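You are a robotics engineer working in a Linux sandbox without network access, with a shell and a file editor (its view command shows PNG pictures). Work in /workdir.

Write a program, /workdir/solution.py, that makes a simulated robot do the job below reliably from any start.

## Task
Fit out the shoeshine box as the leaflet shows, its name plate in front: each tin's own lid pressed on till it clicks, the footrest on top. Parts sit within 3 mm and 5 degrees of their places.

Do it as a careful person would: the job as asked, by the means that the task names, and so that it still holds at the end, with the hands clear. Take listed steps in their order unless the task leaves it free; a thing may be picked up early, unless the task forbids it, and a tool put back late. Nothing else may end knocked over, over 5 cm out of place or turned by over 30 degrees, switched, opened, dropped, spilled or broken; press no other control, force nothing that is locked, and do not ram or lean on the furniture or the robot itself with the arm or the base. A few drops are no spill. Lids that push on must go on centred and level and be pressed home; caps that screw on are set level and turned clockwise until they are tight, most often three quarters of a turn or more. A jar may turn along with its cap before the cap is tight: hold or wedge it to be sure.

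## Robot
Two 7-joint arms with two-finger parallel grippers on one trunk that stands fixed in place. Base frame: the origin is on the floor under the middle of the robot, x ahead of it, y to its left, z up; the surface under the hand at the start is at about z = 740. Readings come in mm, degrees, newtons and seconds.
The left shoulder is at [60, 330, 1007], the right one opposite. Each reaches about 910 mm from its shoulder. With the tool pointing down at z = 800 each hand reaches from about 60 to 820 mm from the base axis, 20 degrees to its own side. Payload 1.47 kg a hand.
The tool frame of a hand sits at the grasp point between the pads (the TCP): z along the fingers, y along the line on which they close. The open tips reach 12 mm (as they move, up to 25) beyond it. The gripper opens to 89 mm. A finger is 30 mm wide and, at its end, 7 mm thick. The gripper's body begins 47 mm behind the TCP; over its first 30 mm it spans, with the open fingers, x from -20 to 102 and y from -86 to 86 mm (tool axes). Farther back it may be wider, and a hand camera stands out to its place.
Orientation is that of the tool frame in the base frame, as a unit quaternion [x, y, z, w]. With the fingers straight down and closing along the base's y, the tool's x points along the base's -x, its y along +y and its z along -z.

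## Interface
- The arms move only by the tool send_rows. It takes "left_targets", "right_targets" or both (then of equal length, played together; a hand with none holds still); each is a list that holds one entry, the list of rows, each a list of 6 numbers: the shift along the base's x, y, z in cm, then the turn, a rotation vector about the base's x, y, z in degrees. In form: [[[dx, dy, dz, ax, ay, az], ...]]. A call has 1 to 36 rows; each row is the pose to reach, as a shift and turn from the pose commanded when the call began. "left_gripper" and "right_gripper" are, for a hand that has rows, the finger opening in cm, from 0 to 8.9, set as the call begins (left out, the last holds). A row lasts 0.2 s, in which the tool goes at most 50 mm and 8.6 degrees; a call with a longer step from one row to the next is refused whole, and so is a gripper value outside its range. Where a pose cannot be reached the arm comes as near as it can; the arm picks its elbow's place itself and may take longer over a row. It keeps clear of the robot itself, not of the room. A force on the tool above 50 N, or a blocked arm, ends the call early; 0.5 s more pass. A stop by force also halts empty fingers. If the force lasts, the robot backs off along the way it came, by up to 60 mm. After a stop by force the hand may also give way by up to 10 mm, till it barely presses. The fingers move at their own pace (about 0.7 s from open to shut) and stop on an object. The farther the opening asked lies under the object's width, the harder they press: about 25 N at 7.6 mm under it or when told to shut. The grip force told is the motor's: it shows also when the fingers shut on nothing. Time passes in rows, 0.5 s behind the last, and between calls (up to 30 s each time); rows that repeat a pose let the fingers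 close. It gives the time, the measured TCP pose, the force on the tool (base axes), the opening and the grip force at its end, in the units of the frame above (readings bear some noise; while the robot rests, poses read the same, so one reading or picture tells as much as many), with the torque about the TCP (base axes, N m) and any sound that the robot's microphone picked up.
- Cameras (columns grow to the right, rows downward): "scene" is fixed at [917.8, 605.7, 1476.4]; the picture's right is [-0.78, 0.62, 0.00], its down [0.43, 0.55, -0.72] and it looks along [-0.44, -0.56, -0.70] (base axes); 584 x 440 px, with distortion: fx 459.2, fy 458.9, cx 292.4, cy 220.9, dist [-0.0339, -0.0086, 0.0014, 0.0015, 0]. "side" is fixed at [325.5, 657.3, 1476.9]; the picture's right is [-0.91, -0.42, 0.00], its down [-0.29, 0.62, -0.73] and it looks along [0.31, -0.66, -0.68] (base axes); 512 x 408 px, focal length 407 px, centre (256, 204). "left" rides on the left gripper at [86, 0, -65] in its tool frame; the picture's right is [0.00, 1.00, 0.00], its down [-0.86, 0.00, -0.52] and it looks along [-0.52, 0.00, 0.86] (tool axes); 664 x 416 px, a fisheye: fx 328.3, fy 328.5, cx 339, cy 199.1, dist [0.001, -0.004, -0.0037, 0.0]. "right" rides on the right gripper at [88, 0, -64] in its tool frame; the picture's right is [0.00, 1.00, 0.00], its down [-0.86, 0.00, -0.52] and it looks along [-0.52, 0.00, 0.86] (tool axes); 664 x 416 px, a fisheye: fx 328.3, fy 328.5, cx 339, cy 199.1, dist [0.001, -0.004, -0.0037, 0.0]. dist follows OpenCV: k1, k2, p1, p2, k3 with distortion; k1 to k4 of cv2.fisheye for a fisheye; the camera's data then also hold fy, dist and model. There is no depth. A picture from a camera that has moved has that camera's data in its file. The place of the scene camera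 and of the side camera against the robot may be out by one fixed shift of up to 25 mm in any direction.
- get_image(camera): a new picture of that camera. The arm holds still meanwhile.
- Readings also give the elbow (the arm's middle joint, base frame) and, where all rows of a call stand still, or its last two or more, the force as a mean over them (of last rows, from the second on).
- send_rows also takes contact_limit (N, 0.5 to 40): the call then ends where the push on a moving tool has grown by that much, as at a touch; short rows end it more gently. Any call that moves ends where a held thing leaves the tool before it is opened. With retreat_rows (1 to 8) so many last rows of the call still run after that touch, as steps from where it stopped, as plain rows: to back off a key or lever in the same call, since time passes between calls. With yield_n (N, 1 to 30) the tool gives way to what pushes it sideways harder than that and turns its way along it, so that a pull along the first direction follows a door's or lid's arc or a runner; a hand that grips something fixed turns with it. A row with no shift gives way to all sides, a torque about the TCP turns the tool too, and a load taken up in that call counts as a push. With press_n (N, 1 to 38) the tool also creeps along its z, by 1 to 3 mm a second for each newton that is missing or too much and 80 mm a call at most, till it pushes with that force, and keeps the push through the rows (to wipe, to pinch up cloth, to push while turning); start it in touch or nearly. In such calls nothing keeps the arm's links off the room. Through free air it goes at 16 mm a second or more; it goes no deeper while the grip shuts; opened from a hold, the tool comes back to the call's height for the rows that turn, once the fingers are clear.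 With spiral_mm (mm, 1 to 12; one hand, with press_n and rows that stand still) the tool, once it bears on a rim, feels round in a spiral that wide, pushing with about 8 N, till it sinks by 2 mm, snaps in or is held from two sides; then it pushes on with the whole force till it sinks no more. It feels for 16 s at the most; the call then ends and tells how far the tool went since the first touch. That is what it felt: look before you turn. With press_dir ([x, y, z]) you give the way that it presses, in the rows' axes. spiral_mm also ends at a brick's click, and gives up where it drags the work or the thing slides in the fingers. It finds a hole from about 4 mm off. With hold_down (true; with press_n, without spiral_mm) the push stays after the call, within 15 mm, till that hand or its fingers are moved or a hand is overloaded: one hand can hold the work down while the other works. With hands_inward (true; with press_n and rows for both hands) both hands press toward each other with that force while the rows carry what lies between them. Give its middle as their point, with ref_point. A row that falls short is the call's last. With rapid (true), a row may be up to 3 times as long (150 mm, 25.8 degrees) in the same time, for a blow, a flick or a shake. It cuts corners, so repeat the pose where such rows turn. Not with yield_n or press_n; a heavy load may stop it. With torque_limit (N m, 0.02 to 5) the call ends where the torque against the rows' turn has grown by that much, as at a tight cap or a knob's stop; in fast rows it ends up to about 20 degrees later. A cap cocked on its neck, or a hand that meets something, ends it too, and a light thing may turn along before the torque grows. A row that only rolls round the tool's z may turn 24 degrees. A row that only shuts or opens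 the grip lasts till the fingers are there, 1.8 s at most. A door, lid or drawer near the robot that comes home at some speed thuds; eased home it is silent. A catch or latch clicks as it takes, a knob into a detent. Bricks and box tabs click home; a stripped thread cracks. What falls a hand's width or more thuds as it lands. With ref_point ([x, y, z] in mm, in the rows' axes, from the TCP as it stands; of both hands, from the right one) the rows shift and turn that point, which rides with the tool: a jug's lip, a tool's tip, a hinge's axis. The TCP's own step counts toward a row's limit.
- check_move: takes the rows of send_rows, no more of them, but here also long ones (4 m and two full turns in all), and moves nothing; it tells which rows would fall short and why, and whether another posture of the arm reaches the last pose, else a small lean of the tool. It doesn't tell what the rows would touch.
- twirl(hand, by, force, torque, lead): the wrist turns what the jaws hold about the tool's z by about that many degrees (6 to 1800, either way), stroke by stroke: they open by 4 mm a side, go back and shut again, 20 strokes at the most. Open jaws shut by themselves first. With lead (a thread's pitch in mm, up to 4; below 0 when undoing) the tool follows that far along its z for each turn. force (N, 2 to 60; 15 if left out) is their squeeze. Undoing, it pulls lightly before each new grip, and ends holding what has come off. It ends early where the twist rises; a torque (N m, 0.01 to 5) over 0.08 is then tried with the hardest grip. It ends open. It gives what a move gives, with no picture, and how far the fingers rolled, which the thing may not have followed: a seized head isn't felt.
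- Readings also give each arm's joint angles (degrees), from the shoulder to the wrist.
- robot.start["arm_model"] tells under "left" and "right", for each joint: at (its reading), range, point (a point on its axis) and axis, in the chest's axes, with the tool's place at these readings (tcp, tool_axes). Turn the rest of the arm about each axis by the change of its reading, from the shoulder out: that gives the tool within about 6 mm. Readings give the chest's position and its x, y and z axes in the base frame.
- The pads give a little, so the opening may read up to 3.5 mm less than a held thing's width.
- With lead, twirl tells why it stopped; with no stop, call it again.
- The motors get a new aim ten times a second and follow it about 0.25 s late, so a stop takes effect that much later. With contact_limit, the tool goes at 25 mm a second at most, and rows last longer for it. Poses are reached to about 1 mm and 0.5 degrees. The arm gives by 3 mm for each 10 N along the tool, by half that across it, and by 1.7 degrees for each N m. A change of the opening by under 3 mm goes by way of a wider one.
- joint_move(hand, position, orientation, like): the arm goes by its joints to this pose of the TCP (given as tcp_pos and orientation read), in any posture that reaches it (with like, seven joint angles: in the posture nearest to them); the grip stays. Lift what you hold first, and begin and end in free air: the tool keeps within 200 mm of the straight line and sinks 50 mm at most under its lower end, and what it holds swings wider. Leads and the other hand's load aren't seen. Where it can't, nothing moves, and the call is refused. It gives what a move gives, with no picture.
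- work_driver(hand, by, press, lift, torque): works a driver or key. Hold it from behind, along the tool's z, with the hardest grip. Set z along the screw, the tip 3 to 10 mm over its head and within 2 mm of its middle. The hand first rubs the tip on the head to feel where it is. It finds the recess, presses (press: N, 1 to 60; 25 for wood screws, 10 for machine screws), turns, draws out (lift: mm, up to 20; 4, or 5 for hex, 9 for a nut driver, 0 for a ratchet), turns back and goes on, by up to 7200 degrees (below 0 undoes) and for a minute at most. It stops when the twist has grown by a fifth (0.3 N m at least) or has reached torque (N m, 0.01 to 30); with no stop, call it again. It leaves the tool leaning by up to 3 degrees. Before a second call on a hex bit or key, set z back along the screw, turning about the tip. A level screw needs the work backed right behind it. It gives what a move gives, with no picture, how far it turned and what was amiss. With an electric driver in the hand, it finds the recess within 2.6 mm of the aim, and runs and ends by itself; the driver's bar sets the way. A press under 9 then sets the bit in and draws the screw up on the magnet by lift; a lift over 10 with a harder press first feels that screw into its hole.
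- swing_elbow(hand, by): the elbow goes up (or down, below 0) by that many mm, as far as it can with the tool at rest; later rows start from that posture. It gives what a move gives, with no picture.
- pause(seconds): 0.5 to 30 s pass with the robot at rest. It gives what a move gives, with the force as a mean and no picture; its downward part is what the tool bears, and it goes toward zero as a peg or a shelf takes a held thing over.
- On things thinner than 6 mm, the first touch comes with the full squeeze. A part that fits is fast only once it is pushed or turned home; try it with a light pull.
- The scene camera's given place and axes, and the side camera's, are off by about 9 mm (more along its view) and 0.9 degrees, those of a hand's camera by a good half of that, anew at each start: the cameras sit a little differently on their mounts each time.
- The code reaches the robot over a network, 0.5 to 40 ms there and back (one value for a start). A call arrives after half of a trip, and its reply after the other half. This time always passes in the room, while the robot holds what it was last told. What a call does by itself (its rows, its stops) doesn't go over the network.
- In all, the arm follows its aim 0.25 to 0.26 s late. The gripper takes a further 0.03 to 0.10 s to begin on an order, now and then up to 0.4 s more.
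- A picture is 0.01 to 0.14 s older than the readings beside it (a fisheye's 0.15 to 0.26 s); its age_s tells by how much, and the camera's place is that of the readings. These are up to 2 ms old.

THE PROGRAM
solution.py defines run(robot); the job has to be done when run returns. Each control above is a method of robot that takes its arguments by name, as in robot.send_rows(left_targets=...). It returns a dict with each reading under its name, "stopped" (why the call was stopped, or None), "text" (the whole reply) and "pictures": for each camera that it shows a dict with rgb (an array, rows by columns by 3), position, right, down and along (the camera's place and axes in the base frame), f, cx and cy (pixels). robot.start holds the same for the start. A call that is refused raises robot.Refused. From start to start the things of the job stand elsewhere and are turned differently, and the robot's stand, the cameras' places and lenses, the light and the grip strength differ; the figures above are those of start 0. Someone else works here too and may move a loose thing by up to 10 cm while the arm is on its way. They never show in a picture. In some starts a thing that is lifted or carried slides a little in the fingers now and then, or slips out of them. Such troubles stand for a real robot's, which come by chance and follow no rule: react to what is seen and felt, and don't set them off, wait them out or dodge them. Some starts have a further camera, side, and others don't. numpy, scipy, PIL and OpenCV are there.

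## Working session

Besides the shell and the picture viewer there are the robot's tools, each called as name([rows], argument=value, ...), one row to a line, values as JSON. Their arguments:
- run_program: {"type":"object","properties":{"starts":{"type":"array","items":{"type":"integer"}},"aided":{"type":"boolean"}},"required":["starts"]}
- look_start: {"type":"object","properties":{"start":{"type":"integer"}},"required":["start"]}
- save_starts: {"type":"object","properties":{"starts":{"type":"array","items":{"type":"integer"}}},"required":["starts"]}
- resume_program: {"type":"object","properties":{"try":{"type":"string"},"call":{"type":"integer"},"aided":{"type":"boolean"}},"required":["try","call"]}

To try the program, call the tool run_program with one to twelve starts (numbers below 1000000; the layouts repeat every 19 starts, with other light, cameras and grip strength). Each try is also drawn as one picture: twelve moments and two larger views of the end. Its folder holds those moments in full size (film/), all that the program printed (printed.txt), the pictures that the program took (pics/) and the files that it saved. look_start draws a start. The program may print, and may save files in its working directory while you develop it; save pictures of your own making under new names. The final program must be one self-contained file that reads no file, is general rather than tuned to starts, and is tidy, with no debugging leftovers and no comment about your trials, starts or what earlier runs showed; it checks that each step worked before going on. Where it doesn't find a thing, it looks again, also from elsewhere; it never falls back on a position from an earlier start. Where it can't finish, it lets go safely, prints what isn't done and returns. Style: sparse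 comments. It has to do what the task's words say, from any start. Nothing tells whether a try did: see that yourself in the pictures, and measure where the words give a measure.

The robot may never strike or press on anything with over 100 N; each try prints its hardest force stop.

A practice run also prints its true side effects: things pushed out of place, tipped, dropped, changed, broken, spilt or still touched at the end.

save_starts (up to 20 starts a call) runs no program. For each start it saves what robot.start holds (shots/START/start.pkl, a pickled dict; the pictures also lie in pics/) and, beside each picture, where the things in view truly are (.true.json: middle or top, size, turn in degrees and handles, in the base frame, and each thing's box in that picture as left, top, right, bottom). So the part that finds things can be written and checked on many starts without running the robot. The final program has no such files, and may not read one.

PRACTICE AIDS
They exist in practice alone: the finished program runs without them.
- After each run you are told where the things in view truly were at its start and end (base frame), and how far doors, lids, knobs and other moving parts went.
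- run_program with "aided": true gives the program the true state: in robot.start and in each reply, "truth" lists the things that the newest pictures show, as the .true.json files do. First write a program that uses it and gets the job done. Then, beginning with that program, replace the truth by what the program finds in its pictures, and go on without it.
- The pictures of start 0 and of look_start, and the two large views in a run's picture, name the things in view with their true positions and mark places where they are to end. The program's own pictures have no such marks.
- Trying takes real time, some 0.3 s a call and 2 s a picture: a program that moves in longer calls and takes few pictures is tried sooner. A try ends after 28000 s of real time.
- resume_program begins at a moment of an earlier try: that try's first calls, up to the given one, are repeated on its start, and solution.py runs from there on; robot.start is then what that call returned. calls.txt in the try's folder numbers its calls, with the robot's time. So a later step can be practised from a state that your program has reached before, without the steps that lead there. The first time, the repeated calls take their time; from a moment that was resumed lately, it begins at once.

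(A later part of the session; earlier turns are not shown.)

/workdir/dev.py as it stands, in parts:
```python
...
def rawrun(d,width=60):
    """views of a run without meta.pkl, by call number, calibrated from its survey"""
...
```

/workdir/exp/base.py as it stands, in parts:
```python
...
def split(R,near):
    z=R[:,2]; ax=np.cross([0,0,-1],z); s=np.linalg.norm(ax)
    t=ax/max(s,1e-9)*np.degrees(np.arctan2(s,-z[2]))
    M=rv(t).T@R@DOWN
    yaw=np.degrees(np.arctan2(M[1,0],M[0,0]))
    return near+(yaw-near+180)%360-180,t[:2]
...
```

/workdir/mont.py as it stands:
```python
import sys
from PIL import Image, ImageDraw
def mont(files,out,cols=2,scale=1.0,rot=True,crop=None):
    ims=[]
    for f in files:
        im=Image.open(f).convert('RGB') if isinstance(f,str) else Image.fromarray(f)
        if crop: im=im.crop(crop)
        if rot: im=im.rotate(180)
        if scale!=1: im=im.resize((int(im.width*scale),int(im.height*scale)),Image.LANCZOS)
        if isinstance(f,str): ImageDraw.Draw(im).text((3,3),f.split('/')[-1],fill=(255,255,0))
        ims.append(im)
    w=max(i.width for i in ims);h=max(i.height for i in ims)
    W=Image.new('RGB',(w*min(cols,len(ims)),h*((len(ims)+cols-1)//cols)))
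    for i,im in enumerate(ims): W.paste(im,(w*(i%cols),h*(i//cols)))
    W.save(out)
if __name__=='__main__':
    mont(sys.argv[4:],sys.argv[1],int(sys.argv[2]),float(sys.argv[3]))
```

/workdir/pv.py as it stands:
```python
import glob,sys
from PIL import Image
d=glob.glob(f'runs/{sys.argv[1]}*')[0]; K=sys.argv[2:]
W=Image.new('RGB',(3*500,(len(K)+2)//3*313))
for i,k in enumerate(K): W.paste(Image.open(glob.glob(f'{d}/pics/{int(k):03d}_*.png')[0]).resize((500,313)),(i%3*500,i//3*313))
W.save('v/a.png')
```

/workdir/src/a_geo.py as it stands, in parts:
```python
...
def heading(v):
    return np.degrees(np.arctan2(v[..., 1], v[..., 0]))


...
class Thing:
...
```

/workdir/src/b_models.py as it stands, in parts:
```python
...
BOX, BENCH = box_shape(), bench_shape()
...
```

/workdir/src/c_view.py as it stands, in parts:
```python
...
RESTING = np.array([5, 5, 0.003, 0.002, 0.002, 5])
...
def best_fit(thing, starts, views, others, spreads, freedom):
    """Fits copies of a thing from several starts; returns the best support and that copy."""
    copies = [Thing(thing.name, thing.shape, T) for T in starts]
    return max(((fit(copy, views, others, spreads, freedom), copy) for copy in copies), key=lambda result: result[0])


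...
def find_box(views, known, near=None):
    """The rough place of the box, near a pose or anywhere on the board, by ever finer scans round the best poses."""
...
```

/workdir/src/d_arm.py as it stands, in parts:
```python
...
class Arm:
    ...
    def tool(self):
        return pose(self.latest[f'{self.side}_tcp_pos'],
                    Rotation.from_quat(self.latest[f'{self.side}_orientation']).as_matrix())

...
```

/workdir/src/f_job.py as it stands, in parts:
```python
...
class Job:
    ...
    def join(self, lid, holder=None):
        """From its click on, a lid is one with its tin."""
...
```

```bash
cd /workdir && cat src/e_plan.py && sed -n 1,200p src/b_models.py
```

```text
# ---------------------------------------------------------------- choosing grasps

def crowding(tools, widths, relief):
    """A cost for how near the hands come to things (inf where they touch), and how far each finger may open."""
    cost, gaps = np.full(len(tools), np.inf), np.zeros(len(tools))
    free = relief.lift(tools, HAND_SKIN, 16, 4) == 0
    for width in np.unique(widths[free]):
        k = np.flatnonzero(free & (widths == width))
        k = k[relief.lift(tools[k], finger_skin(width), 0, 0.7) == 0]
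        for gap, margin, price in ((7, 4, 0), (3, 3, 0.5), (2.5, 2, 1.5), (2, 1, 2.5), (2, 0, 4)):
            fits = relief.lift(tools[k], finger_skin(width + 2 * gap), margin, 0.7) == 0
            cost[k[fits]], gaps[k[fits]], k = price, gap, k[~fits]
    return cost, gaps


class Stances:
    """For each arm and grasp, the easiest way to have the hand at a part that lies at T."""

    def __init__(self, arms, part, T, grasps, relief, rise=20, leans=(0,)):
        # A divider in its rails follows a hand that leans a little, which lengthens the reach.
        slants = np.array([nudged(np.eye(4), np.r_[0, 0, 0, lean * Y], Z * 30) for lean in leans])
        turns = (slants[:, None] @ twins(part.kind)).reshape(-1, 4, 4)
        tools = T @ turns[:, None] @ np.array([g.T for g in grasps])
        cost = np.array([arm.strain(tools, rise) for arm in arms])
        cost += np.repeat(np.abs(leans) / 6, len(turns) // len(leans))[:, None]
        able, gaps = np.isfinite(cost).any(0), np.zeros(tools.shape[:2])
        widths = np.broadcast_to([g.width for g in grasps], able.shape)
        crowd, gaps[able] = crowding(tools[able], widths[able], relief)
        cost[:, able] += crowd
        best = cost.argmin(1)
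        self.T, self.cost, self.turn, self.gap = T, cost.min(1), turns[best], gaps[best, np.arange(len(grasps))]


def free_places(part, lie, relief, count):
    """Poses on level, empty ground where the part could be set aside."""
    chance = np.random.default_rng(2)
    spots = np.c_[chance.uniform(340, 700, 3000), chance.normal(0, 170, 3000), np.zeros(3000)]
    poses = pose(spots, rot(np.outer(chance.integers(12, size=3000) * 30, Z)) @ lie) @ pose(-part.shape.centre)
    points = placed(poses, np.r_[part.shape.corners, part.shape.edges[::5, :3]])
    high, low = relief.under(points, 24).max(1), relief.under(points, -10).min(1)
    poses[:, 2, 3] += high - points[..., 2].min(1)
    return poses[(high - low < 0.5) & (high < BOARD_Z + 0.5) & (abs(spots[:, 1]) < 380)][:count]


def rough_pinches(part, seed, count=2000):
    """Random pinches from above that would hold a part as it lies: the tool's poses, the widths and costs."""
    chance = np.random.default_rng(seed)
    points = apply(part.T, chance.permutation(np.r_[part.shape.edges[:, :3], part.shape.faces[::4, :3]])[:900])
    y = chance.choice(np.concatenate((part.T @ twins(part.kind))[:, :3, :3].swapaxes(1, 2)), 3 * count)
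    y = unit(y + np.outer(chance.normal(size=len(y)) * chance.random(len(y)) * 0.35, Z))
    y = y[abs(y[:, 2]) < 0.6][:count]
    z = (rot(y * chance.normal(0, 25, (len(y), 1))) @ unit(y * y[:, 2:] - Z)[..., None])[..., 0]
    R = np.stack([np.cross(y, z), y, z], -1)
    tips = chance.choice(points, len(y)) + chance.uniform(-2, 2, y.shape)
    tips += 15 * R[..., 0] * np.clip(3 * R[:, 2:, 0], -1, 1)
    along, across, deep = np.moveaxis((points - tips[:, None]) @ R, -1, 0)
    on_pads = (abs(along) < 13) & (deep < -2) & (deep > -28)
    ends, spots, counts = [], [], []
    for side in (-1, 1):
        ends.append(np.where(abs(along) < 15, side * across, -99).max(1))
        touch = on_pads & (side * across > ends[-1][:, None] - 0.5)
        counts.append(touch.sum(1))
        spots.append(np.stack([np.sum(v * touch, 1) / np.maximum(counts[-1], 1) for v in (along, deep)], 1))
    widths, skew = np.ceil(np.sum(ends, 0)), np.linalg.norm(spots[0] - spots[1], axis=1)
    good = ((np.min(counts, 0) > 1) & (widths > 5) & (widths < 72) & (skew < 0.4 * widths)
            & ~((abs(along) < 45) & (deep < -60)).any(1))
    widths, tips = np.clip(widths, 0, 89), tips + y * (ends[1] - ends[0])[:, None] / 2
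    lever = np.linalg.norm((tips + R[..., 0] * spots[0][:, :1] - part.centre)[:, :2], axis=1)
    cost = lever / 20 + 12 / (1 + np.min(counts, 0))
    return pose(tips - z * tip_of(widths)[:, None], R)[good], widths[good], cost[good]


def way_out(part, relief):
    """The straight shift, on the level or up a slope, that brings a part furthest clear of all round it."""
    lengthwise = heading(part.T[:3, np.ptp(part.shape.corners, axis=0).argmax()])
    steps = np.arange(0, 111, 2)[:, None]
    shifts = steps[..., None] * rot(np.outer(lengthwise + np.arange(0, 360, 10), Z))[:, :, 0]
    points = apply(part.T, part.shape.surface[::3])
    points = points[relief.under(points, -1) < points[:, 2] + 5] + shifts[..., None, :]
    climb = np.maximum((relief.under(points, -2) - points[..., 2]).max(-1), 0)
    blocked = np.cumsum(np.diff(climb, axis=0, prepend=climb[:1]) > 4, 0) > 0
    hemmed = [relief.under(points, margin) > points[..., 2] + climb[..., None] + 1.5 for margin in (3, 8, 16, 24)]
    far = np.linalg.norm((part.centre + shifts - Meeting.POINT)[..., :2], axis=-1)
    cost = np.mean(hemmed, (0, -1)) + 0.001 * far + 0.0007 * steps + 8e-6 * part.shape.radius ** 2 * climb
    return shifts.reshape(-1, 3)[np.argmin(cost + (steps < 4) + 9 * blocked)]


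class Meeting:
    """Where one arm can pass a part, held by one grasp, to the other arm's grasp."""
    POINT = np.array([480, 0, 950])

    def __init__(self, giver, taker, part, held, taken):
        self.cost = np.inf
        hand = Shape([block(*spans, 'unknown') for spans in HAND] + finger_bodies(held.width)
                     + finger_bodies(held.width + 14), 0)
        skin = np.r_[HAND_SKIN, finger_skin(taken.width), finger_skin(taken.width + 14)]
        azimuth, tilt, roll = np.mgrid[-45:46:15, 30:91:15, 0:360:15].reshape(3, -1)
        R = rot(np.outer(azimuth - 90 * giver.sign, Z)) @ rot(np.outer(-tilt, Y)) @ DOWN @ rot(np.outer(roll, Z))
        poses = pose(self.POINT, R @ held.T[:3, :3].T) @ pose(-part.shape.centre)

        def strain(arm, tools):
            return arm.strain(tools) + (arm.wrist(tools)[3] / 90) ** 4

        giving = strain(giver, poses @ held.T)
        for turn in twins(part.kind)[::6 if part.kind in ROUND else 1]:
            tools = poses @ turn @ taken.T
            cost = np.where(tools[:, 1, 2] * giver.sign > 0.35, giving + strain(taker, tools), np.inf)
            if cost.min() < self.cost and hand.material_at(apply(inv(held.T) @ turn @ taken.T, skin), 6).max() < 0:
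                self.cost, self.T, self.turn = cost.min(), poses[cost.argmin()], turn


class Plan:
    """The next move of the cheapest way to bring a part to its goal (to any free place, if that is None).

    Without a holder it is a pick; with one it is the goal, a free place, or a meeting with the other arm.
    """
    SET_ASIDE, HAND_OVER = 5, 6

    def __init__(self, arms, part, goal, relief, stands, holder=None):
        grasps = GRASPS[part.name] + ([Grasp(holder.grasp.T, holder.grasp.width, np.inf)] if holder else [])
        self.arms, self.part, self.grasps = arms, part, grasps
        self.own = np.array([g.cost for g in grasps])
        self.to_go, self.moves = np.full((2, len(grasps)), np.inf), {}
        if holder:
            first = np.full_like(self.to_go, np.inf)
            first[arms.index(holder), -1] = 0
        else:
            upright = part.kind == 'divider' and part.T[2, 2] > 0.95
            self.start = Stances(arms, part, part.T, grasps, relief, 20, (0, -5, 5, -9, 9) if upright else (0,))
            first = self.start.cost + self.own
        if goal is not None:
            self.offer(Stances(arms, part, goal, grasps, relief, 50), 0)
        if np.isfinite(first).any() and (first + self.to_go).min() > (first.min() + self.SET_ASIDE + 1):
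            self.add_detours(relief, [*stands, *free_places(part, LIES[part.kind][0], relief, 30)], goal is None, first)
        a, k = np.unravel_index((first + self.to_go).argmin(), first.shape)
        self.cost, self.index = (first + self.to_go)[a, k], (a, k)
        self.arm, self.grasp, self.move = arms[a], grasps[k], self.moves.get((a, k))

    def offer(self, stances, rest):
        for index in zip(*np.nonzero(stances.cost + rest < self.to_go)):
            self.to_go[index], self.moves[index] = stances.cost[index] + rest, stances

    def add_detours(self, relief, places, anywhere, first):
        arms, part, grasps = self.arms, self.part, self.grasps
        places = [Stances(arms, part, T, grasps, relief) for T in places]
        meetings = {}
        for attempt in range(4):
            for place in places:
                self.offer(place, 0 if anywhere else (place.cost + self.own + self.to_go).min() + self.SET_ASIDE)
            if attempt == 1 and (first + self.to_go).min() > 16:
                square = [k for k, g in enumerate(grasps) if abs(g.T[:3, 2]).max() > 0.999 or g.cost == np.inf]
                meetings = {(a, k, j): Meeting(arms[a], arms[1 - a], part, grasps[k], grasps[j])
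                            for a, k, j in itertools.product((0, 1), square, square) if grasps[j].cost < np.inf}
            for (a, k, j), meeting in meetings.items():
                cost = 0.3 * meeting.cost + self.own[j] + self.to_go[1 - a, j] + self.HAND_OVER
                if cost < self.to_go[a, k]:
                    self.to_go[a, k], self.moves[a, k], meeting.grasp = cost, meeting, grasps[j]

    def pose_at(self, stances):
        """The tool's pose and the fingers' gap for the chosen arm and grasp."""
        return stances.T @ stances.turn[self.index] @ self.grasp.T, stances.gap[self.index]

    def next_pose(self):
        """Where the hand goes with the part."""
        return self.move.T @ self.grasp.T if isinstance(self.move, Meeting) else self.pose_at(self.move)[0]

# ---------------------------------------------------------------- the things of the job

FLOOR, SOCKET_Y, POST_LENGTH, LID_SEAT = 8.0, 147.7, 135.0, 13.0
RAILS = [(135, 0), (115, 335), (115, -335)]
CELLS = {'black': (-43, 90), 'tan': (-43, 0), 'oxblood': (-43, -90)}


def box_shape():
    bodies = [block(both(83), both(132), (0, FLOOR), 'wood')]
    for s in (-1, 1):
        bodies += [block((83 * s, 92 * s), both(141), (0, 50), 'wood'),
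                   block(both(83), (132 * s, 141 * s), (0, 50), 'wood'),
                   block(both(29), (154.4 * s, 161 * s), (0, 50), 'wood')]
        for t in (-1, 1):
            bodies += [block((20.75 * t, 29 * t), (141 * s, 154.4 * s), (0, 50), 'wood'),
                       block((3.7 * t, 8.7 * t), (127 * s, 132 * s), (FLOOR, 44.5), 'wood')]
            bodies += [block((78 * s, 83 * s), (y + 3.7 * t, y + 8.7 * t), (FLOOR, 44.5), 'wood') for y in both(45)]
    return Shape(bodies, 4.0)


def divider_shape(half, notches, mouth):
    cuts = [-half] + [y + d for y in notches for d in both(3.5)] + [half]
    return Shape([block(both(3), both(half), sorted((20, 40 - mouth)), 'cream')]
                 + [block(both(3), cuts[i:i + 2], sorted((20, mouth)), 'cream') for i in range(0, len(cuts), 2)])


def tin_shapes(colour):
    """A tin, its lid, and the two as one."""
    def lid(z, *below):
        paint = colour if colour == 'black' else f'{colour} lid'
        return Shape([*below, lathe([(25.4, z), (25.6, z + 10)], paint)], marks=[(0, r, z + 10) for r in (20.9, 22.2)],
                     hollow=(0, 0) if below else (25, 6.8))

    foot, paints = [(21.5, 0), (24.1, 3.5), (24.1, 12.2)], ['steel', 'steel', colour, 'steel']
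    return {f'{colour} tin': Shape([lathe(foot + [(22.6, 20), (21.8, 20.3)], paints + ['steel', colour])]),
            f'{colour} lid': lid(0), f'closed {colour} tin': lid(LID_SEAT, lathe(foot, paints))}


def bench_shape():
    bodies = [block((-450, 400), both(580), (-39, -9), 'mat'),
              block((-175, 365), both(450), (-9, 0), 'board'),
              moved(pose((169, 0, 0), rot(0, 30, 0)), block((0, 4), both(207), (0, 306), 'unknown')),
              block((167, 330), both(207), (0, 3), 'unknown')]
    for (x, y), gap, half in zip(RAILS + [(30, 225), (30, -225)], (3.7, 3.7, 3.7, 7, 7), (90, 50, 50, 20, 20)):
        bodies += [block((x + s * gap, x + s * (gap + 8)), (y - half, y + half), (0, 12), 'black') for s in (-1, 1)]
    return Shape(bodies, 0)


BOX, BENCH = box_shape(), bench_shape()
# Where a divider's notches lie along it, and at which edge they open.
NOTCHES = {'long divider': (both(45), 40), 'short divider': ([0], 0)}
SHAPES = {
    'long divider': divider_shape(131.2, *NOTCHES['long divider']),
    'short divider': divider_shape(82.2, *NOTCHES['short divider']),
    **tin_shapes('black'), **tin_shapes('tan'), **tin_shapes('oxblood'),
    'brush': Shape([block(both(14.3), both(30), (0, 18.5), 'bristle', 6),
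                    block(both(16.6), both(32.6), (18.5, 41), 'beech', 8)]),
    'bottle': Shape([lathe([(17, 0), (17, 12.3), (17, 52), (17, 62), (11, 70.7), (13, 70.7), (13, 92)],
                           ['white', 'white', 'blue', 'white', 'white', 'blue', 'blue', 'blue'])]),
    'dauber': Shape([lathe([(14, 0), (16.4, 2.8), (16.4, 15), (17.8, 15), (17.8, 26), (9.8, 32), (9.5, 41),
                            (12.8, 47.2), (13, 63.3), (9.2, 69.5)], ['black'] * 3 + ['beech'] * 8)]),
    'post': Shape([block(both(20), both(6), (0, POST_LENGTH), 'wood'),
                   lathe([(4.35, POST_LENGTH), (4.35, 149), (2.5, 154)], 'cream', sides=12)]),
    'footrest': Shape([block(both(20.8), both(167), (0, 14), 'wood', 10),
                       block(both(16), both(120), (14, 16), 'black')], marks=[(y, 5.25, 14) for y in both(SOCKET_Y)]),
}

UPRIGHT, UPSIDE_DOWN, ON_X, ON_Y = np.eye(3), rot(180, 0, 0), rot(0, 90, 0), rot(90, 0, 0)
# The ways in which each kind of part can lie; it is set aside in the first.
LIES = {
    'divider': [ON_X, UPRIGHT],
    'tin': [UPRIGHT, UPRIGHT, UPRIGHT, UPSIDE_DOWN, ON_Y],
    'lid': [UPRIGHT, UPRIGHT, UPSIDE_DOWN],
    'brush': [UPRIGHT, UPRIGHT, UPSIDE_DOWN, ON_X],
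    'bottle': [UPRIGHT, ON_Y],
    'dauber': [UPRIGHT, rot(97, 0, 0)],
    'post': [ON_Y, ON_Y, UPRIGHT, ON_X],
    'footrest': [UPRIGHT, UPRIGHT, UPSIDE_DOWN, ON_X],
}
MIDDLES = {'divider': 20, 'tin': 10, 'lid': 5, 'post': POST_LENGTH / 2, 'footrest': 7}
ROUND = ('tin', 'lid', 'bottle', 'dauber')

# The leaflet's steps: each part with its place in the box, whose name plate faces along -x.
STEPS = [
    [('long divider', pose((0, 0, FLOOR)))],
    [('short divider', pose((0, y, FLOOR), rot(0, 0, 90))) for y in both(45)],
    [(f'{colour} tin', pose((*cell, FLOOR))) for colour, cell in CELLS.items()],
    [(f'{colour} lid', pose((*cell, FLOOR + LID_SEAT))) for colour, cell in CELLS.items()],
    [('brush', pose((43, -90, FLOOR))), ('dauber', pose((43, 90, FLOOR))), ('bottle', pose((43, 0, FLOOR)))],
    [('post', pose((0, y, FLOOR))) for y in both(SOCKET_Y)],
    [('footrest', pose((0, 0, FLOOR + POST_LENGTH)))],
]
# How far above its seat a part meets what it has to fit into.
ENTRY = {'divider': 40, 'lid': 7, 'post': 42, 'footrest': 19}


def twins(kind):
    """The turns that leave a part looking the same."""
    return pose(R=rot(np.outer(np.arange(0, 360, 15 if kind in ROUND else 180), Z)))


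# ---------------------------------------------------------------- the gripper and its grasps

def tip_of(width):
    """How far the finger tips reach beyond the TCP."""
    return np.sqrt(55 ** 2 - (width / 2 - 9) ** 2) - 30


HAND = [(both(20), both(53), (-80, -47)), (both(38), both(53), (-135, -80)), ((-55, -35), both(30), (-125, -85)),
        ((35, 107), both(15), (-125, -72)), (both(45), both(45), (-290, -135))]
FINGER = [(both(15), (0, 7), (-45, 0)), (both(9), (7, 13), (-45, -10)),
          (both(15), (4, 30), (-58, -45)), (both(15), (4, 47), (-85, -58))]


def finger_bodies(width):
    return [block(x, side * (np.array(y) + width / 2), np.array(z) + tip_of(width), 'unknown')
            for x, y, z in FINGER for side in (-1, 1)]


def skin(blocks, gap):
    points = []
    for spans in blocks:
        grid = np.stack(np.meshgrid(*[np.linspace(a, b, int(np.ceil((b - a) / gap)) + 1) for a, b in spans]), -1)
        points.append(grid[np.any(grid[..., None] == np.array(spans), axis=(-1, -2))])
    return np.concatenate(points)


HAND_SKIN, FINGER_SKIN = skin(HAND, 28), np.r_[skin(FINGER[:2], 7.5), skin(FINGER[2:], 11)]


def finger_skin(width):
    points = FINGER_SKIN + (0, width / 2, tip_of(width))
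    return np.r_[points, points * (1, -1, 1)]


class Grasp:
    """The tool's pose in the frame of a part, and the part's width there."""

    def __init__(self, T, width, cost=0.0):
        self.T, self.width, self.cost = T, width, cost


def pinches(width, closing, side, deepest, tilts=(0,), cost=0.0):
    """Grasps that come from a side, each tilted about the closing axis, whose tips get as far as a deepest point."""
    grasps = []
    for point, tilt, y in itertools.product(deepest, sorted({*tilts, *np.negative(tilts)}), (closing, -closing)):
        z = rot(y * tilt) @ -side
        x = np.cross(y, z)
        tip = point + 15 * x * np.clip(2 * x @ side, -1, 1)
        tip = tip + side * (15 * abs(x @ side) - (tip - point) @ side)
        grasps.append(Grasp(pose(tip - z * tip_of(width), np.c_[x, y, z]), width, cost + (tilt / 70) ** 2))
    return grasps


def grasp_table():
    few, some, many = (0, 15), (0, 15, 30, 45), (0, 15, 30, 45, 60)

    def divider(on_top, on_face):
        return (pinches(6, X, Z, [(0, y, 24) for y in on_top], (0, 12, 24, 36, 48))
                + pinches(6, X, -Z, [(0, y, 16) for y in on_top], (0, 30), 1)
                + pinches(40, Z, X, [(-2, y, 20) for y in on_face], cost=1))

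    tin = (pinches(48, Y, Z, [(0, 0, 6)], many) + pinches(48, Y, -Z, [(0, 0, 16)], some, 0.5)
           + pinches(48, Y, X, [(-10, 0, 8)], some, 1))
    lid = (pinches(51.4, Y, Z, [(0, 0, 2)], some) + pinches(51.4, Y, -Z, [(0, 0, 8)], some, 0.5)
           + pinches(51.4, Y, Z, [(0, 0, 4)], cost=1.5) + pinches(51.4, Y, X, [(-10, 0, 5)], some, 1))
    table = {
        'long divider': divider((0, 18, 72), (0, 72)),
        'short divider': divider((0, 30, 48), (30, 55)),
        'brush': (pinches(34, X, Z, [(0, 0, 24)], many) + pinches(66, Y, Z, [(0, 0, 24)], many, 0.5)
                  + pinches(34, X, -Z, [(0, 0, 37)], some, 1) + pinches(66, Y, X, [(-8, 0, 30)], some, 1)
                  + pinches(34, X, Y, [(0, 10, 30)], some, 1)),
        'bottle': (pinches(26, Y, Z, [(0, 0, 75)], many) + pinches(34, Y, Z, [(0, 0, 47)], many, 0.3)
                   + pinches(34, Y, X, [(-10, 0, 30), (-10, 0, 50)], some, 0.6)
                   + pinches(26, Y, X, [(-9, 0, 82)], cost=1) + pinches(34, Y, -Z, [(0, 0, 20)], some, 1)),
        'dauber': (pinches(26, Y, Z, [(0, 0, 48)], many) + pinches(26, Y, X, [(-9, 0, 55)], some, 0.6)
                   + pinches(36, Y, X, [(-10, 0, 20)], some, 1) + pinches(36, Y, -Z, [(0, 0, 27)], some, 1)),
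        'post': (pinches(40, X, Y, [(0, -4.5, z) for z in (75, 95)], many)
                 + pinches(40, X, Y, [(0, -4.5, 115)], many, 0.5)
                 + pinches(40, X, Y, [(0, -4.5, z) for z in (25, 50)], (0, 30), 0.5)
                 + pinches(40, X, Y, [(0, -2, z) for z in (50, 95)], (0, 30), 2)
                 + pinches(12, Y, X, [(0, 0, z) for z in (75, 105)], many, 0.3)
                 + pinches(40, X, Z, [(0, 0, 115)], some, 0.2) + pinches(12, Y, Z, [(0, 0, 115)], some, 0.2)
                 + pinches(40, X, -Z, [(0, 0, 20)], some, 1)),
        'footrest': (pinches(42, X, Z, [(0, 0, 2)], some) + pinches(42, X, Z, [(0, 0, 6)], cost=0.5)
                     + pinches(42, X, Z, [(0, 35, 2)], some, 1) + pinches(42, X, Z, [(0, 35, 6)], cost=1.5)
                     + pinches(42, X, Z, [(0, 75, 2), (0, 75, 6)], cost=3)
                     + pinches(42, X, -Z, [(0, 0, 13), (0, 35, 13)], few, 1)
                     + pinches(16, Z, X, [(0, 0, 8), (0, 35, 8)], few, 1)),
    }
    for colour in CELLS:
        table.update({f'{colour} tin': tin, f'{colour} lid': lid,
                      f'closed {colour} tin': [Grasp(raised(g.T, LID_SEAT), g.width, g.cost) for g in lid]})
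    body = Shape([block(*spans, 'unknown') for spans in HAND], 0)
    return {name: [g for g in grasps if body.material_at(apply(inv(g.T), SHAPES[name].edges[::3, :3]), 6).max() < 0]
            for name, grasps in table.items()}


GRASPS = grasp_table()
```

```bash
cd /workdir && cat > /tmp/t139.py <<'E'
from dev import *
t0=time.time()
view,K,bench,box,sup,mounts,rough=rawrun('037_start139',30)
print(sup,box.T[:3,3],time.time()-t0)
pickle.dump((box.T,mounts),open('/tmp/b139.pkl','wb'))
T=box.T
for grp in ([115,117,120],[148,150,153],[222],[255,257,259],[261,263,266],[280],[287],[378,380,382],[408],[417,419,421],[442],[452],[462,464,467],[511],[525],[538,540,542],[588],[613,615,617],[638,640,642],[644,646,648],[652],[658,660,662],[667],[749,752,754],[781],[809,811,813],[1071,1073,1075]):
    V=[view(k) for k in grp]
    b=Thing('box',BOX,T)
    s,tr=best_fit(b,(T,find_box(V,[bench],T)),V,[bench],(3,2,1.5,1),RESTING)
    if s<0.5 and len(V)>1:
        s2,tr2=best_fit(b,(find_box(V,[bench]),),V,[bench],(3,2,1.5,1),RESTING)
        if s2>s: s,tr=s2,tr2
    print(grp,V[0].side,round(s,2),(tr.T-box.T)[:3,3],round(heading(tr.T[:3,0])-heading(box.T[:3,0]),2),V[0].tool[:3,3],flush=True)
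    if s>0.5: T=tr.T
E
OMP_NUM_THREADS=1 PYTHONPATH=. python3 /tmp/t139.py; python3 pv.py 037_start139 588 613 615 617 638 640 642 652 658 660 667 739
```

```text
Traceback (most recent call last):
  File "/tmp/t139.py", line 1, in <module>
    from dev import *
  File "/workdir/dev.py", line 2, in <module>
    for f in sorted(glob.glob('/workdir/src/[a-y]_*.py')): exec(compile(open(f).read(),f,'exec'))
                                                           ~~~~^^^^^^^^^^^^^^^^^^^^^^^^^^^^^^^^^^
  File "/workdir/src/a_geo.py", line 9, in <module>
    import cv2
ModuleNotFoundError: No module named 'cv2'
```

View /workdir/v/a.png

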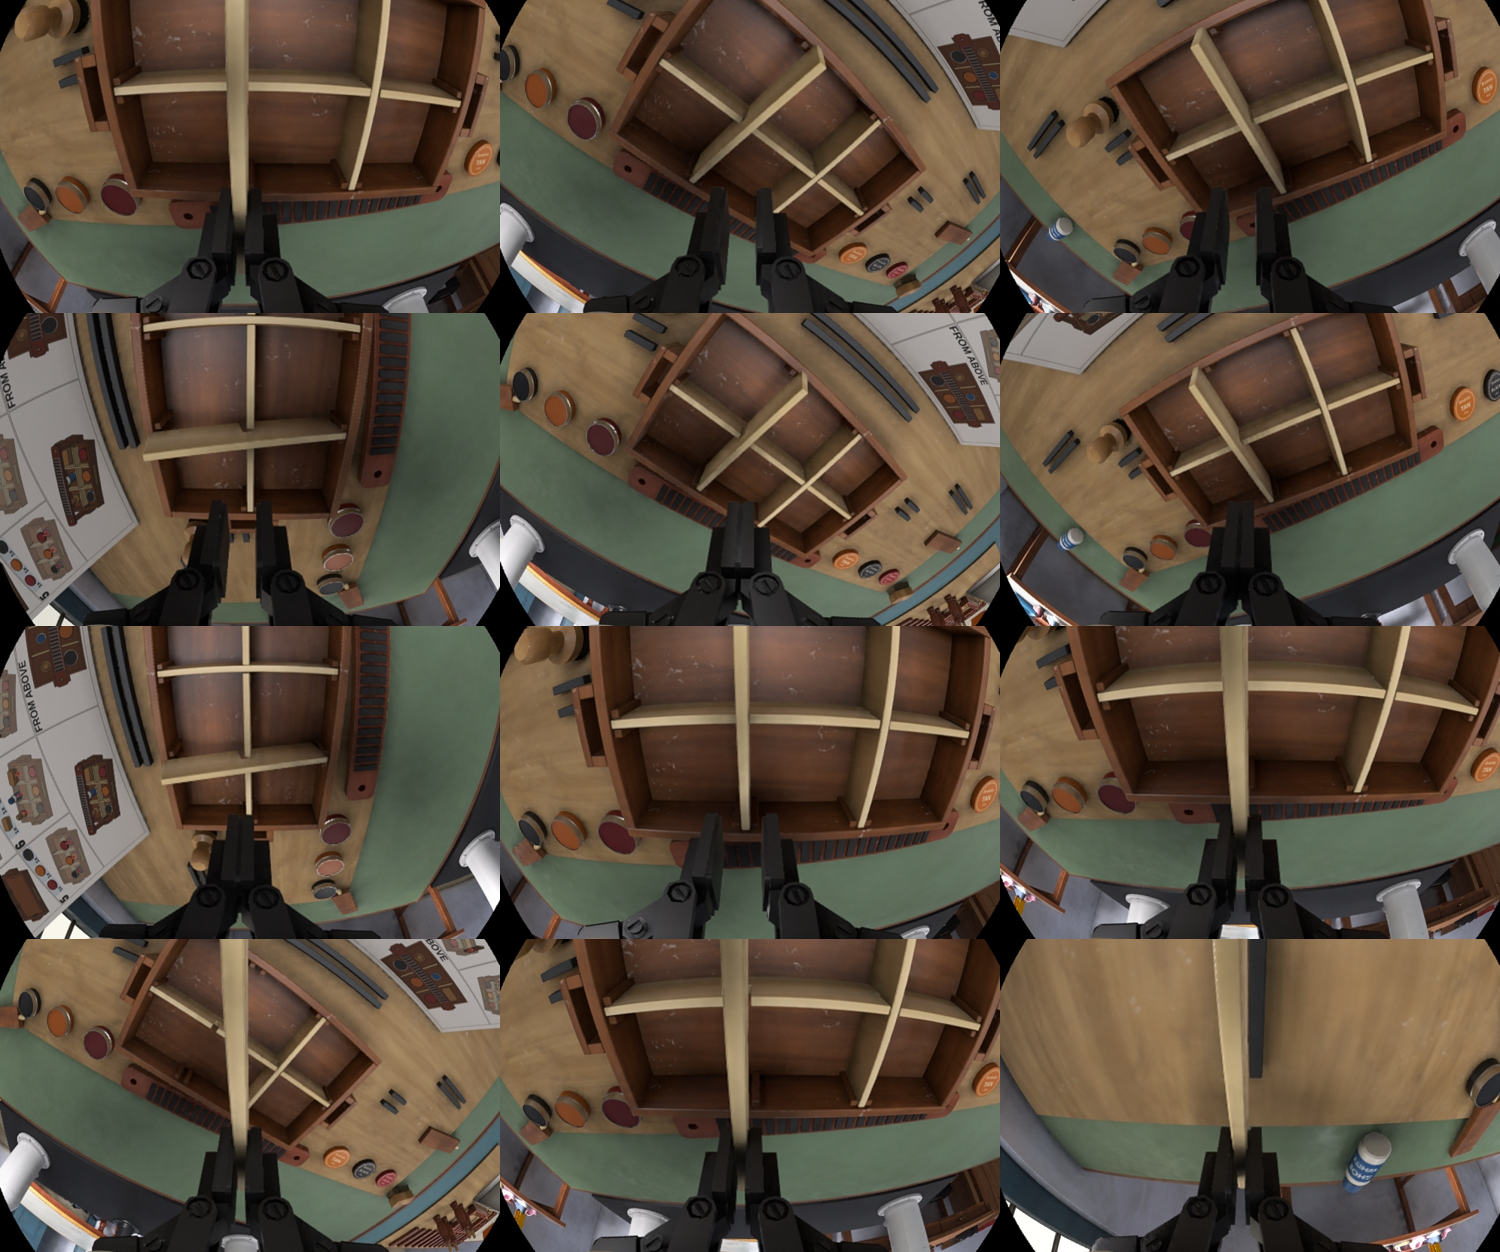

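```bash
cd /workdir && cp /tmp/t139.py t139.py && OMP_NUM_THREADS=1 python3 t139.py
```

```text
0.6901070142513718 [616.06 -66.57 749.  ] 5.027489900588989
[115, 117, 120] right 0.66 [-0.62 -1.24 -0.  ] -0.1 [614.52 -61.93 949.13]
[148, 150, 153] right 0.61 [-0.67 -1.1  -0.  ] -0.22 [ 615.1  -132.59  936.37]
[222] left 0.66 [-0.97 -1.4  -0.  ] -0.1 [ 584.32 -112.74  869.51]
[255, 257, 259] right 0.62 [-5.03 26.5   0.  ] -5.74 [ 611.36 -121.61  914.1 ]
[261, 263, 266] right 0.66 [-4.89 26.81  0.  ] -5.66 [ 645.89  -93.49 1009.2 ]
[280] right 0.62 [-7.14 26.73  0.  ] -6.26 [650.21 -89.89 861.83]
[287] right 0.63 [-7.21 26.51  0.  ] -6.18 [636.93 -89.15 867.25]
[378, 380, 382] right 0.65 [-7.59 26.68  0.  ] -6.27 [ 604.71 -104.56  936.7 ]
[408] right 0.62 [-7.5  26.17  0.  ] -6.15 [632.04 -88.87 869.19]
[417, 419, 421] right 0.63 [-7.85 26.49  0.  ] -6.26 [598.3  -78.31 913.16]
[442] left 0.59 [-7.99 26.17  0.  ] -6.17 [563.33  10.02 870.79]
[452] left 0.0 [-7.99 26.17  0.  ] -6.17 [729.91 317.19 831.22]
[462, 464, 467] right 0.64 [-7.34 26.39  0.  ] -6.3 [ 600.93 -106.26  935.8 ]
[511] left 0.65 [-7.3  26.24 -0.  ] -6.18 [563.06   8.85 874.48]
[525] left 0.0 [-7.3  26.24 -0.  ] -6.18 [731.43 318.39 835.8 ]
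[538, 540, 542] right 0.65 [-7.77 26.77 -0.  ] -6.16 [ 603.12 -106.37  936.05]
[588] left 0.64 [-8.32 26.51 -0.  ] -5.96 [563.76   6.63 875.5 ]
[613, 615, 617] left 0.6 [-9.5  25.51 -0.  ] -5.44 [607.5   -0.24 915.81]
[638, 640, 642] left 0.6 [-7.83 30.39 -0.  ] -4.99 [625.37  12.68 948.49]
[644, 646, 648] left 0.62 [-7.94 30.47 -0.  ] -5.0 [621.05  15.94 939.55]
[652] left 0.69 [-7.56 30.17 -0.  ] -5.0 [561.89  13.8  863.49]
[658, 660, 662] left 0.62 [-7.89 30.57 -0.  ] -5.0 [559.42  10.31 873.7 ]
[667] left 0.64 [-7.73 30.33 -0.  ] -4.97 [561.53  14.29 874.56]
[749, 752, 754] right 0.66 [-17.61  32.78  -0.  ] -3.61 [ 600.93 -101.58  936.42]
[781] left 0.64 [-17.79  32.99  -0.  ] -3.51 [552.14  12.78 870.46]
[809, 811, 813] left 0.64 [-19.28  32.22  -0.  ] -3.18 [595.48   5.54 912.71]
[1071, 1073, 1075] left 0.64 [-19.21  32.14  -0.  ] -3.15 [644.2   73.37 895.34]
```

```bash
cd /workdir && python3 pv.py 037_start139 1077 1079 1081 1086 1094 1097 1099 1101 1103 && grep -n get_image runs/037_start139/calls.txt | wc -l; ls runs/037_start139/pics/*.png | grep -v /000_ | wc -l; python3 - <<'E'
import glob,json
P=sorted([p for p in glob.glob('runs/037_start139/pics/*.png') if '/000_' not in p],key=lambda p:int(p.split('/')[-1].split('_')[0]))
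L=open('runs/037_start139/calls.txt').read().split('\n')
i=0;out=[]
for l in L:
    if 'get_image' in l:
        l+=' '+P[i].split('/')[-1]; i+=1
    out.append(l)
def show(a,b):
    ia=[k for k,l in enumerate(out) if ' '+a in l and 'png' in l][0]; ib=[k for k,l in enumerate(out) if ' '+b in l and 'png' in l][0]
    print(' | '.join(out[ia:ib+1]).replace('send_rows','S'));print()
show('222_','255_'); show('588_','613_'); show('1081_','1097_'); show('092_','115_')
E
ls runs/037_start139/film
```

```text
265
265
188 378.4 s get_image 222_left.png | 189 380.0 s S | 190 380.7 s S | 191 381.4 s S | 192 382.1 s S | 193 382.9 s S | 194 384.3 s S | 195 385.4 s S | 196 387.1 s S | 197 388.3 s S | 198 390.7 s S | 199 391.8 s S | 200 393.2 s S | 201 394.3 s S | 202 396.3 s S | 203 397.4 s S | 204 399.1 s S | 205 400.2 s S | 206 402.4 s S | 207 403.7 s S | 208 405.0 s S | 209 406.5 s S | 210 409.0 s S | 211 411.8 s S | 212 413.1 s S | 213 414.0 s S | 214 415.3 s S | 215 419.8 s S | 216 421.1 s S | 217 422.4 s joint_move | 218 426.6 s S | 219 426.6 s get_image 255_right.png

537 953.5 s get_image 588_left.png | 538 955.4 s S | 539 956.1 s S | 540 957.0 s S | 541 957.7 s S | 542 958.4 s S | 543 961.1 s S | 544 963.6 s S | 545 964.8 s S | 546 965.9 s S | 547 967.4 s S | 548 968.5 s S | 549 970.3 s S | 550 971.4 s S | 551 973.7 s S | 552 974.8 s S | 553 976.0 s S | 554 977.3 s S | 555 978.9 s S | 556 980.0 s S | 557 982.6 s S | 558 983.6 s S | 559 984.9 s S | 560 987.8 s S | 561 987.8 s get_image 613_left.png

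1019 1715.7 s get_image 1081_left.png | 1020 1716.4 s check_move | 1021 1716.4 s check_move | 1022 1721.1 s S | 1023 1722.6 s S | 1024 1722.6 s get_image 1086_left.png | 1025 1725.0 s S | 1026 1726.4 s S | 1027 1727.3 s S | 1028 1727.4 s check_move | 1029 1731.8 s S | 1030 1732.7 s S | 1031 1736.0 s S | 1032 1736.0 s get_image 1094_left.png | 1033 1739.6 s S | 1034 1739.6 s get_image 1097_left.png

73 164.7 s get_image 092_right.png | 74 166.7 s S | 75 167.4 s S | 76 168.1 s S | 77 168.8 s S | 78 169.6 s S | 79 172.8 s S | 80 173.9 s S | 81 175.6 s S | 82 176.7 s S | 83 178.8 s S | 84 179.9 s S | 85 182.3 s S | 86 183.4 s S | 87 185.5 s S | 88 188.1 s S | 89 189.3 s S | 90 190.2 s S | 91 191.6 s S | 92 194.1 s S | 93 194.1 s get_image 115_right.png

00_0s.png
01_53s.png
02_105s.png
03_188s.png
04_301s.png
05_469s.png
06_714s.png
07_930s.png
08_1144s.png
09_1338s.png
10_1650s.png
11_1931s.png
```

View /workdir/v/a.png

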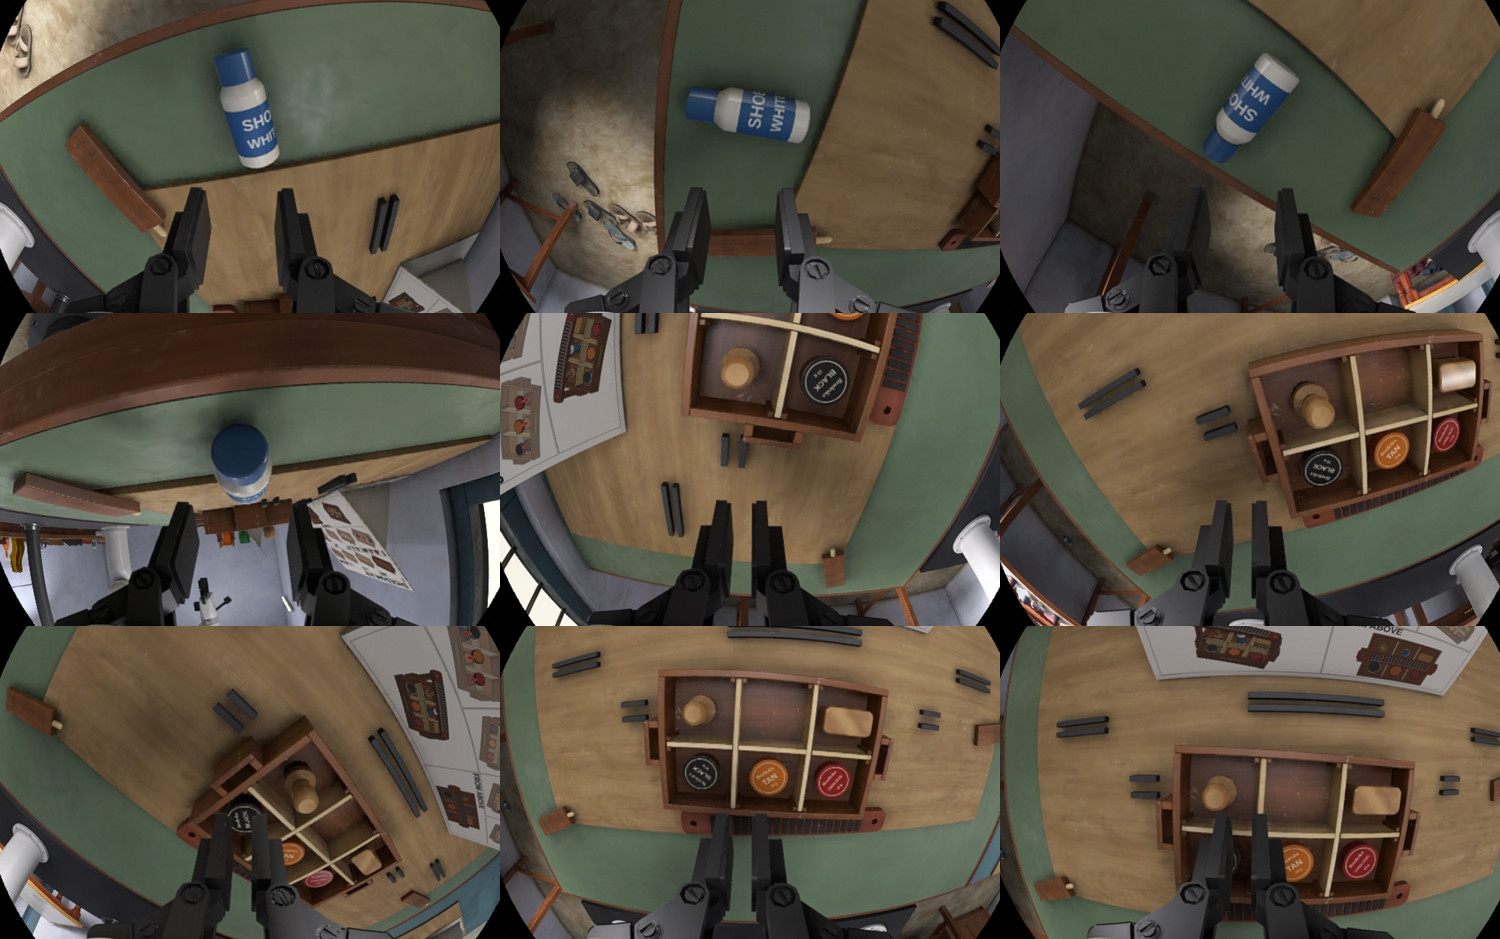

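```bash
cd /workdir && python3 pv.py 037_start139 428 435 442 452 478 480 487 504 511 525 556 580 && cat > calls.py <<'E'
import glob,sys
d=glob.glob(f'runs/{sys.argv[1]}*')[0]
P=sorted([p for p in glob.glob(d+'/pics/*.png') if '/000_' not in p],key=lambda p:int(p.split('/')[-1].split('_')[0]))
i=0;out=[];t=0
for l in open(d+'/calls.txt').read().strip().split('\n'):
    n,s,_,w=l.split()[:4]; s=float(s)
    if w=='get_image': out.append(f'[{n}]'+' '+P[i].split('/')[-1]); i+=1
    else: out.append(f'{s-t:.1f}' if w=='send_rows' else w)
    t=s
for a,b in zip(sys.argv[2::2],sys.argv[3::2]):
    ia,ib=([k for k,l in enumerate(out) if f' {int(v):03d}_' in l][0] for v in (a,b))
    print(' '.join(out[ia:ib+1]));print()
E
python3 calls.py 037_start139 435 462 504 538 580 613 774 809 400 417
```

```text
[390] 435_left.png 2.7 0.9 1.4 check_move 4.5 2.3 [397] 442_left.png 1.6 2.7 3.6 0.7 3.4 check_move 4.7 2.1 [406] 452_left.png 1.1 3.0 1.5 0.7 0.9 1.3 4.2 joint_move 4.2 [416] 462_right.png

[456] 504_left.png 2.3 1.0 1.3 check_move 4.7 2.5 [463] 511_left.png 1.6 0.7 0.7 0.8 0.7 2.9 3.5 0.7 3.4 check_move 4.5 2.1 [476] 525_left.png 1.4 0.7 0.7 0.7 2.7 1.5 0.8 1.3 1.3 4.2 joint_move 4.1 [489] 538_right.png

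[529] 580_left.png 2.4 0.7 0.9 1.4 check_move 4.6 2.5 [537] 588_left.png 1.9 0.7 0.9 0.7 0.7 2.7 2.5 1.2 1.1 1.5 1.1 1.8 1.1 2.3 1.1 1.2 1.3 1.6 1.1 2.6 1.0 1.3 2.9 [561] 613_left.png

[718] 774_left.png 2.5 1.1 1.3 check_move 4.6 2.5 [725] 781_left.png 1.6 0.8 0.8 0.7 2.7 1.1 1.6 1.1 1.3 1.1 1.9 1.1 1.7 1.1 2.0 1.1 1.4 1.3 1.5 1.3 2.3 3.6 1.3 1.1 1.3 2.8 [752] 809_left.png

[357] 400_right.png 2.3 1.1 1.3 check_move 4.6 2.1 [364] 408_right.png 1.6 0.7 2.8 3.7 1.2 0.9 1.3 2.7 [373] 417_right.png
```

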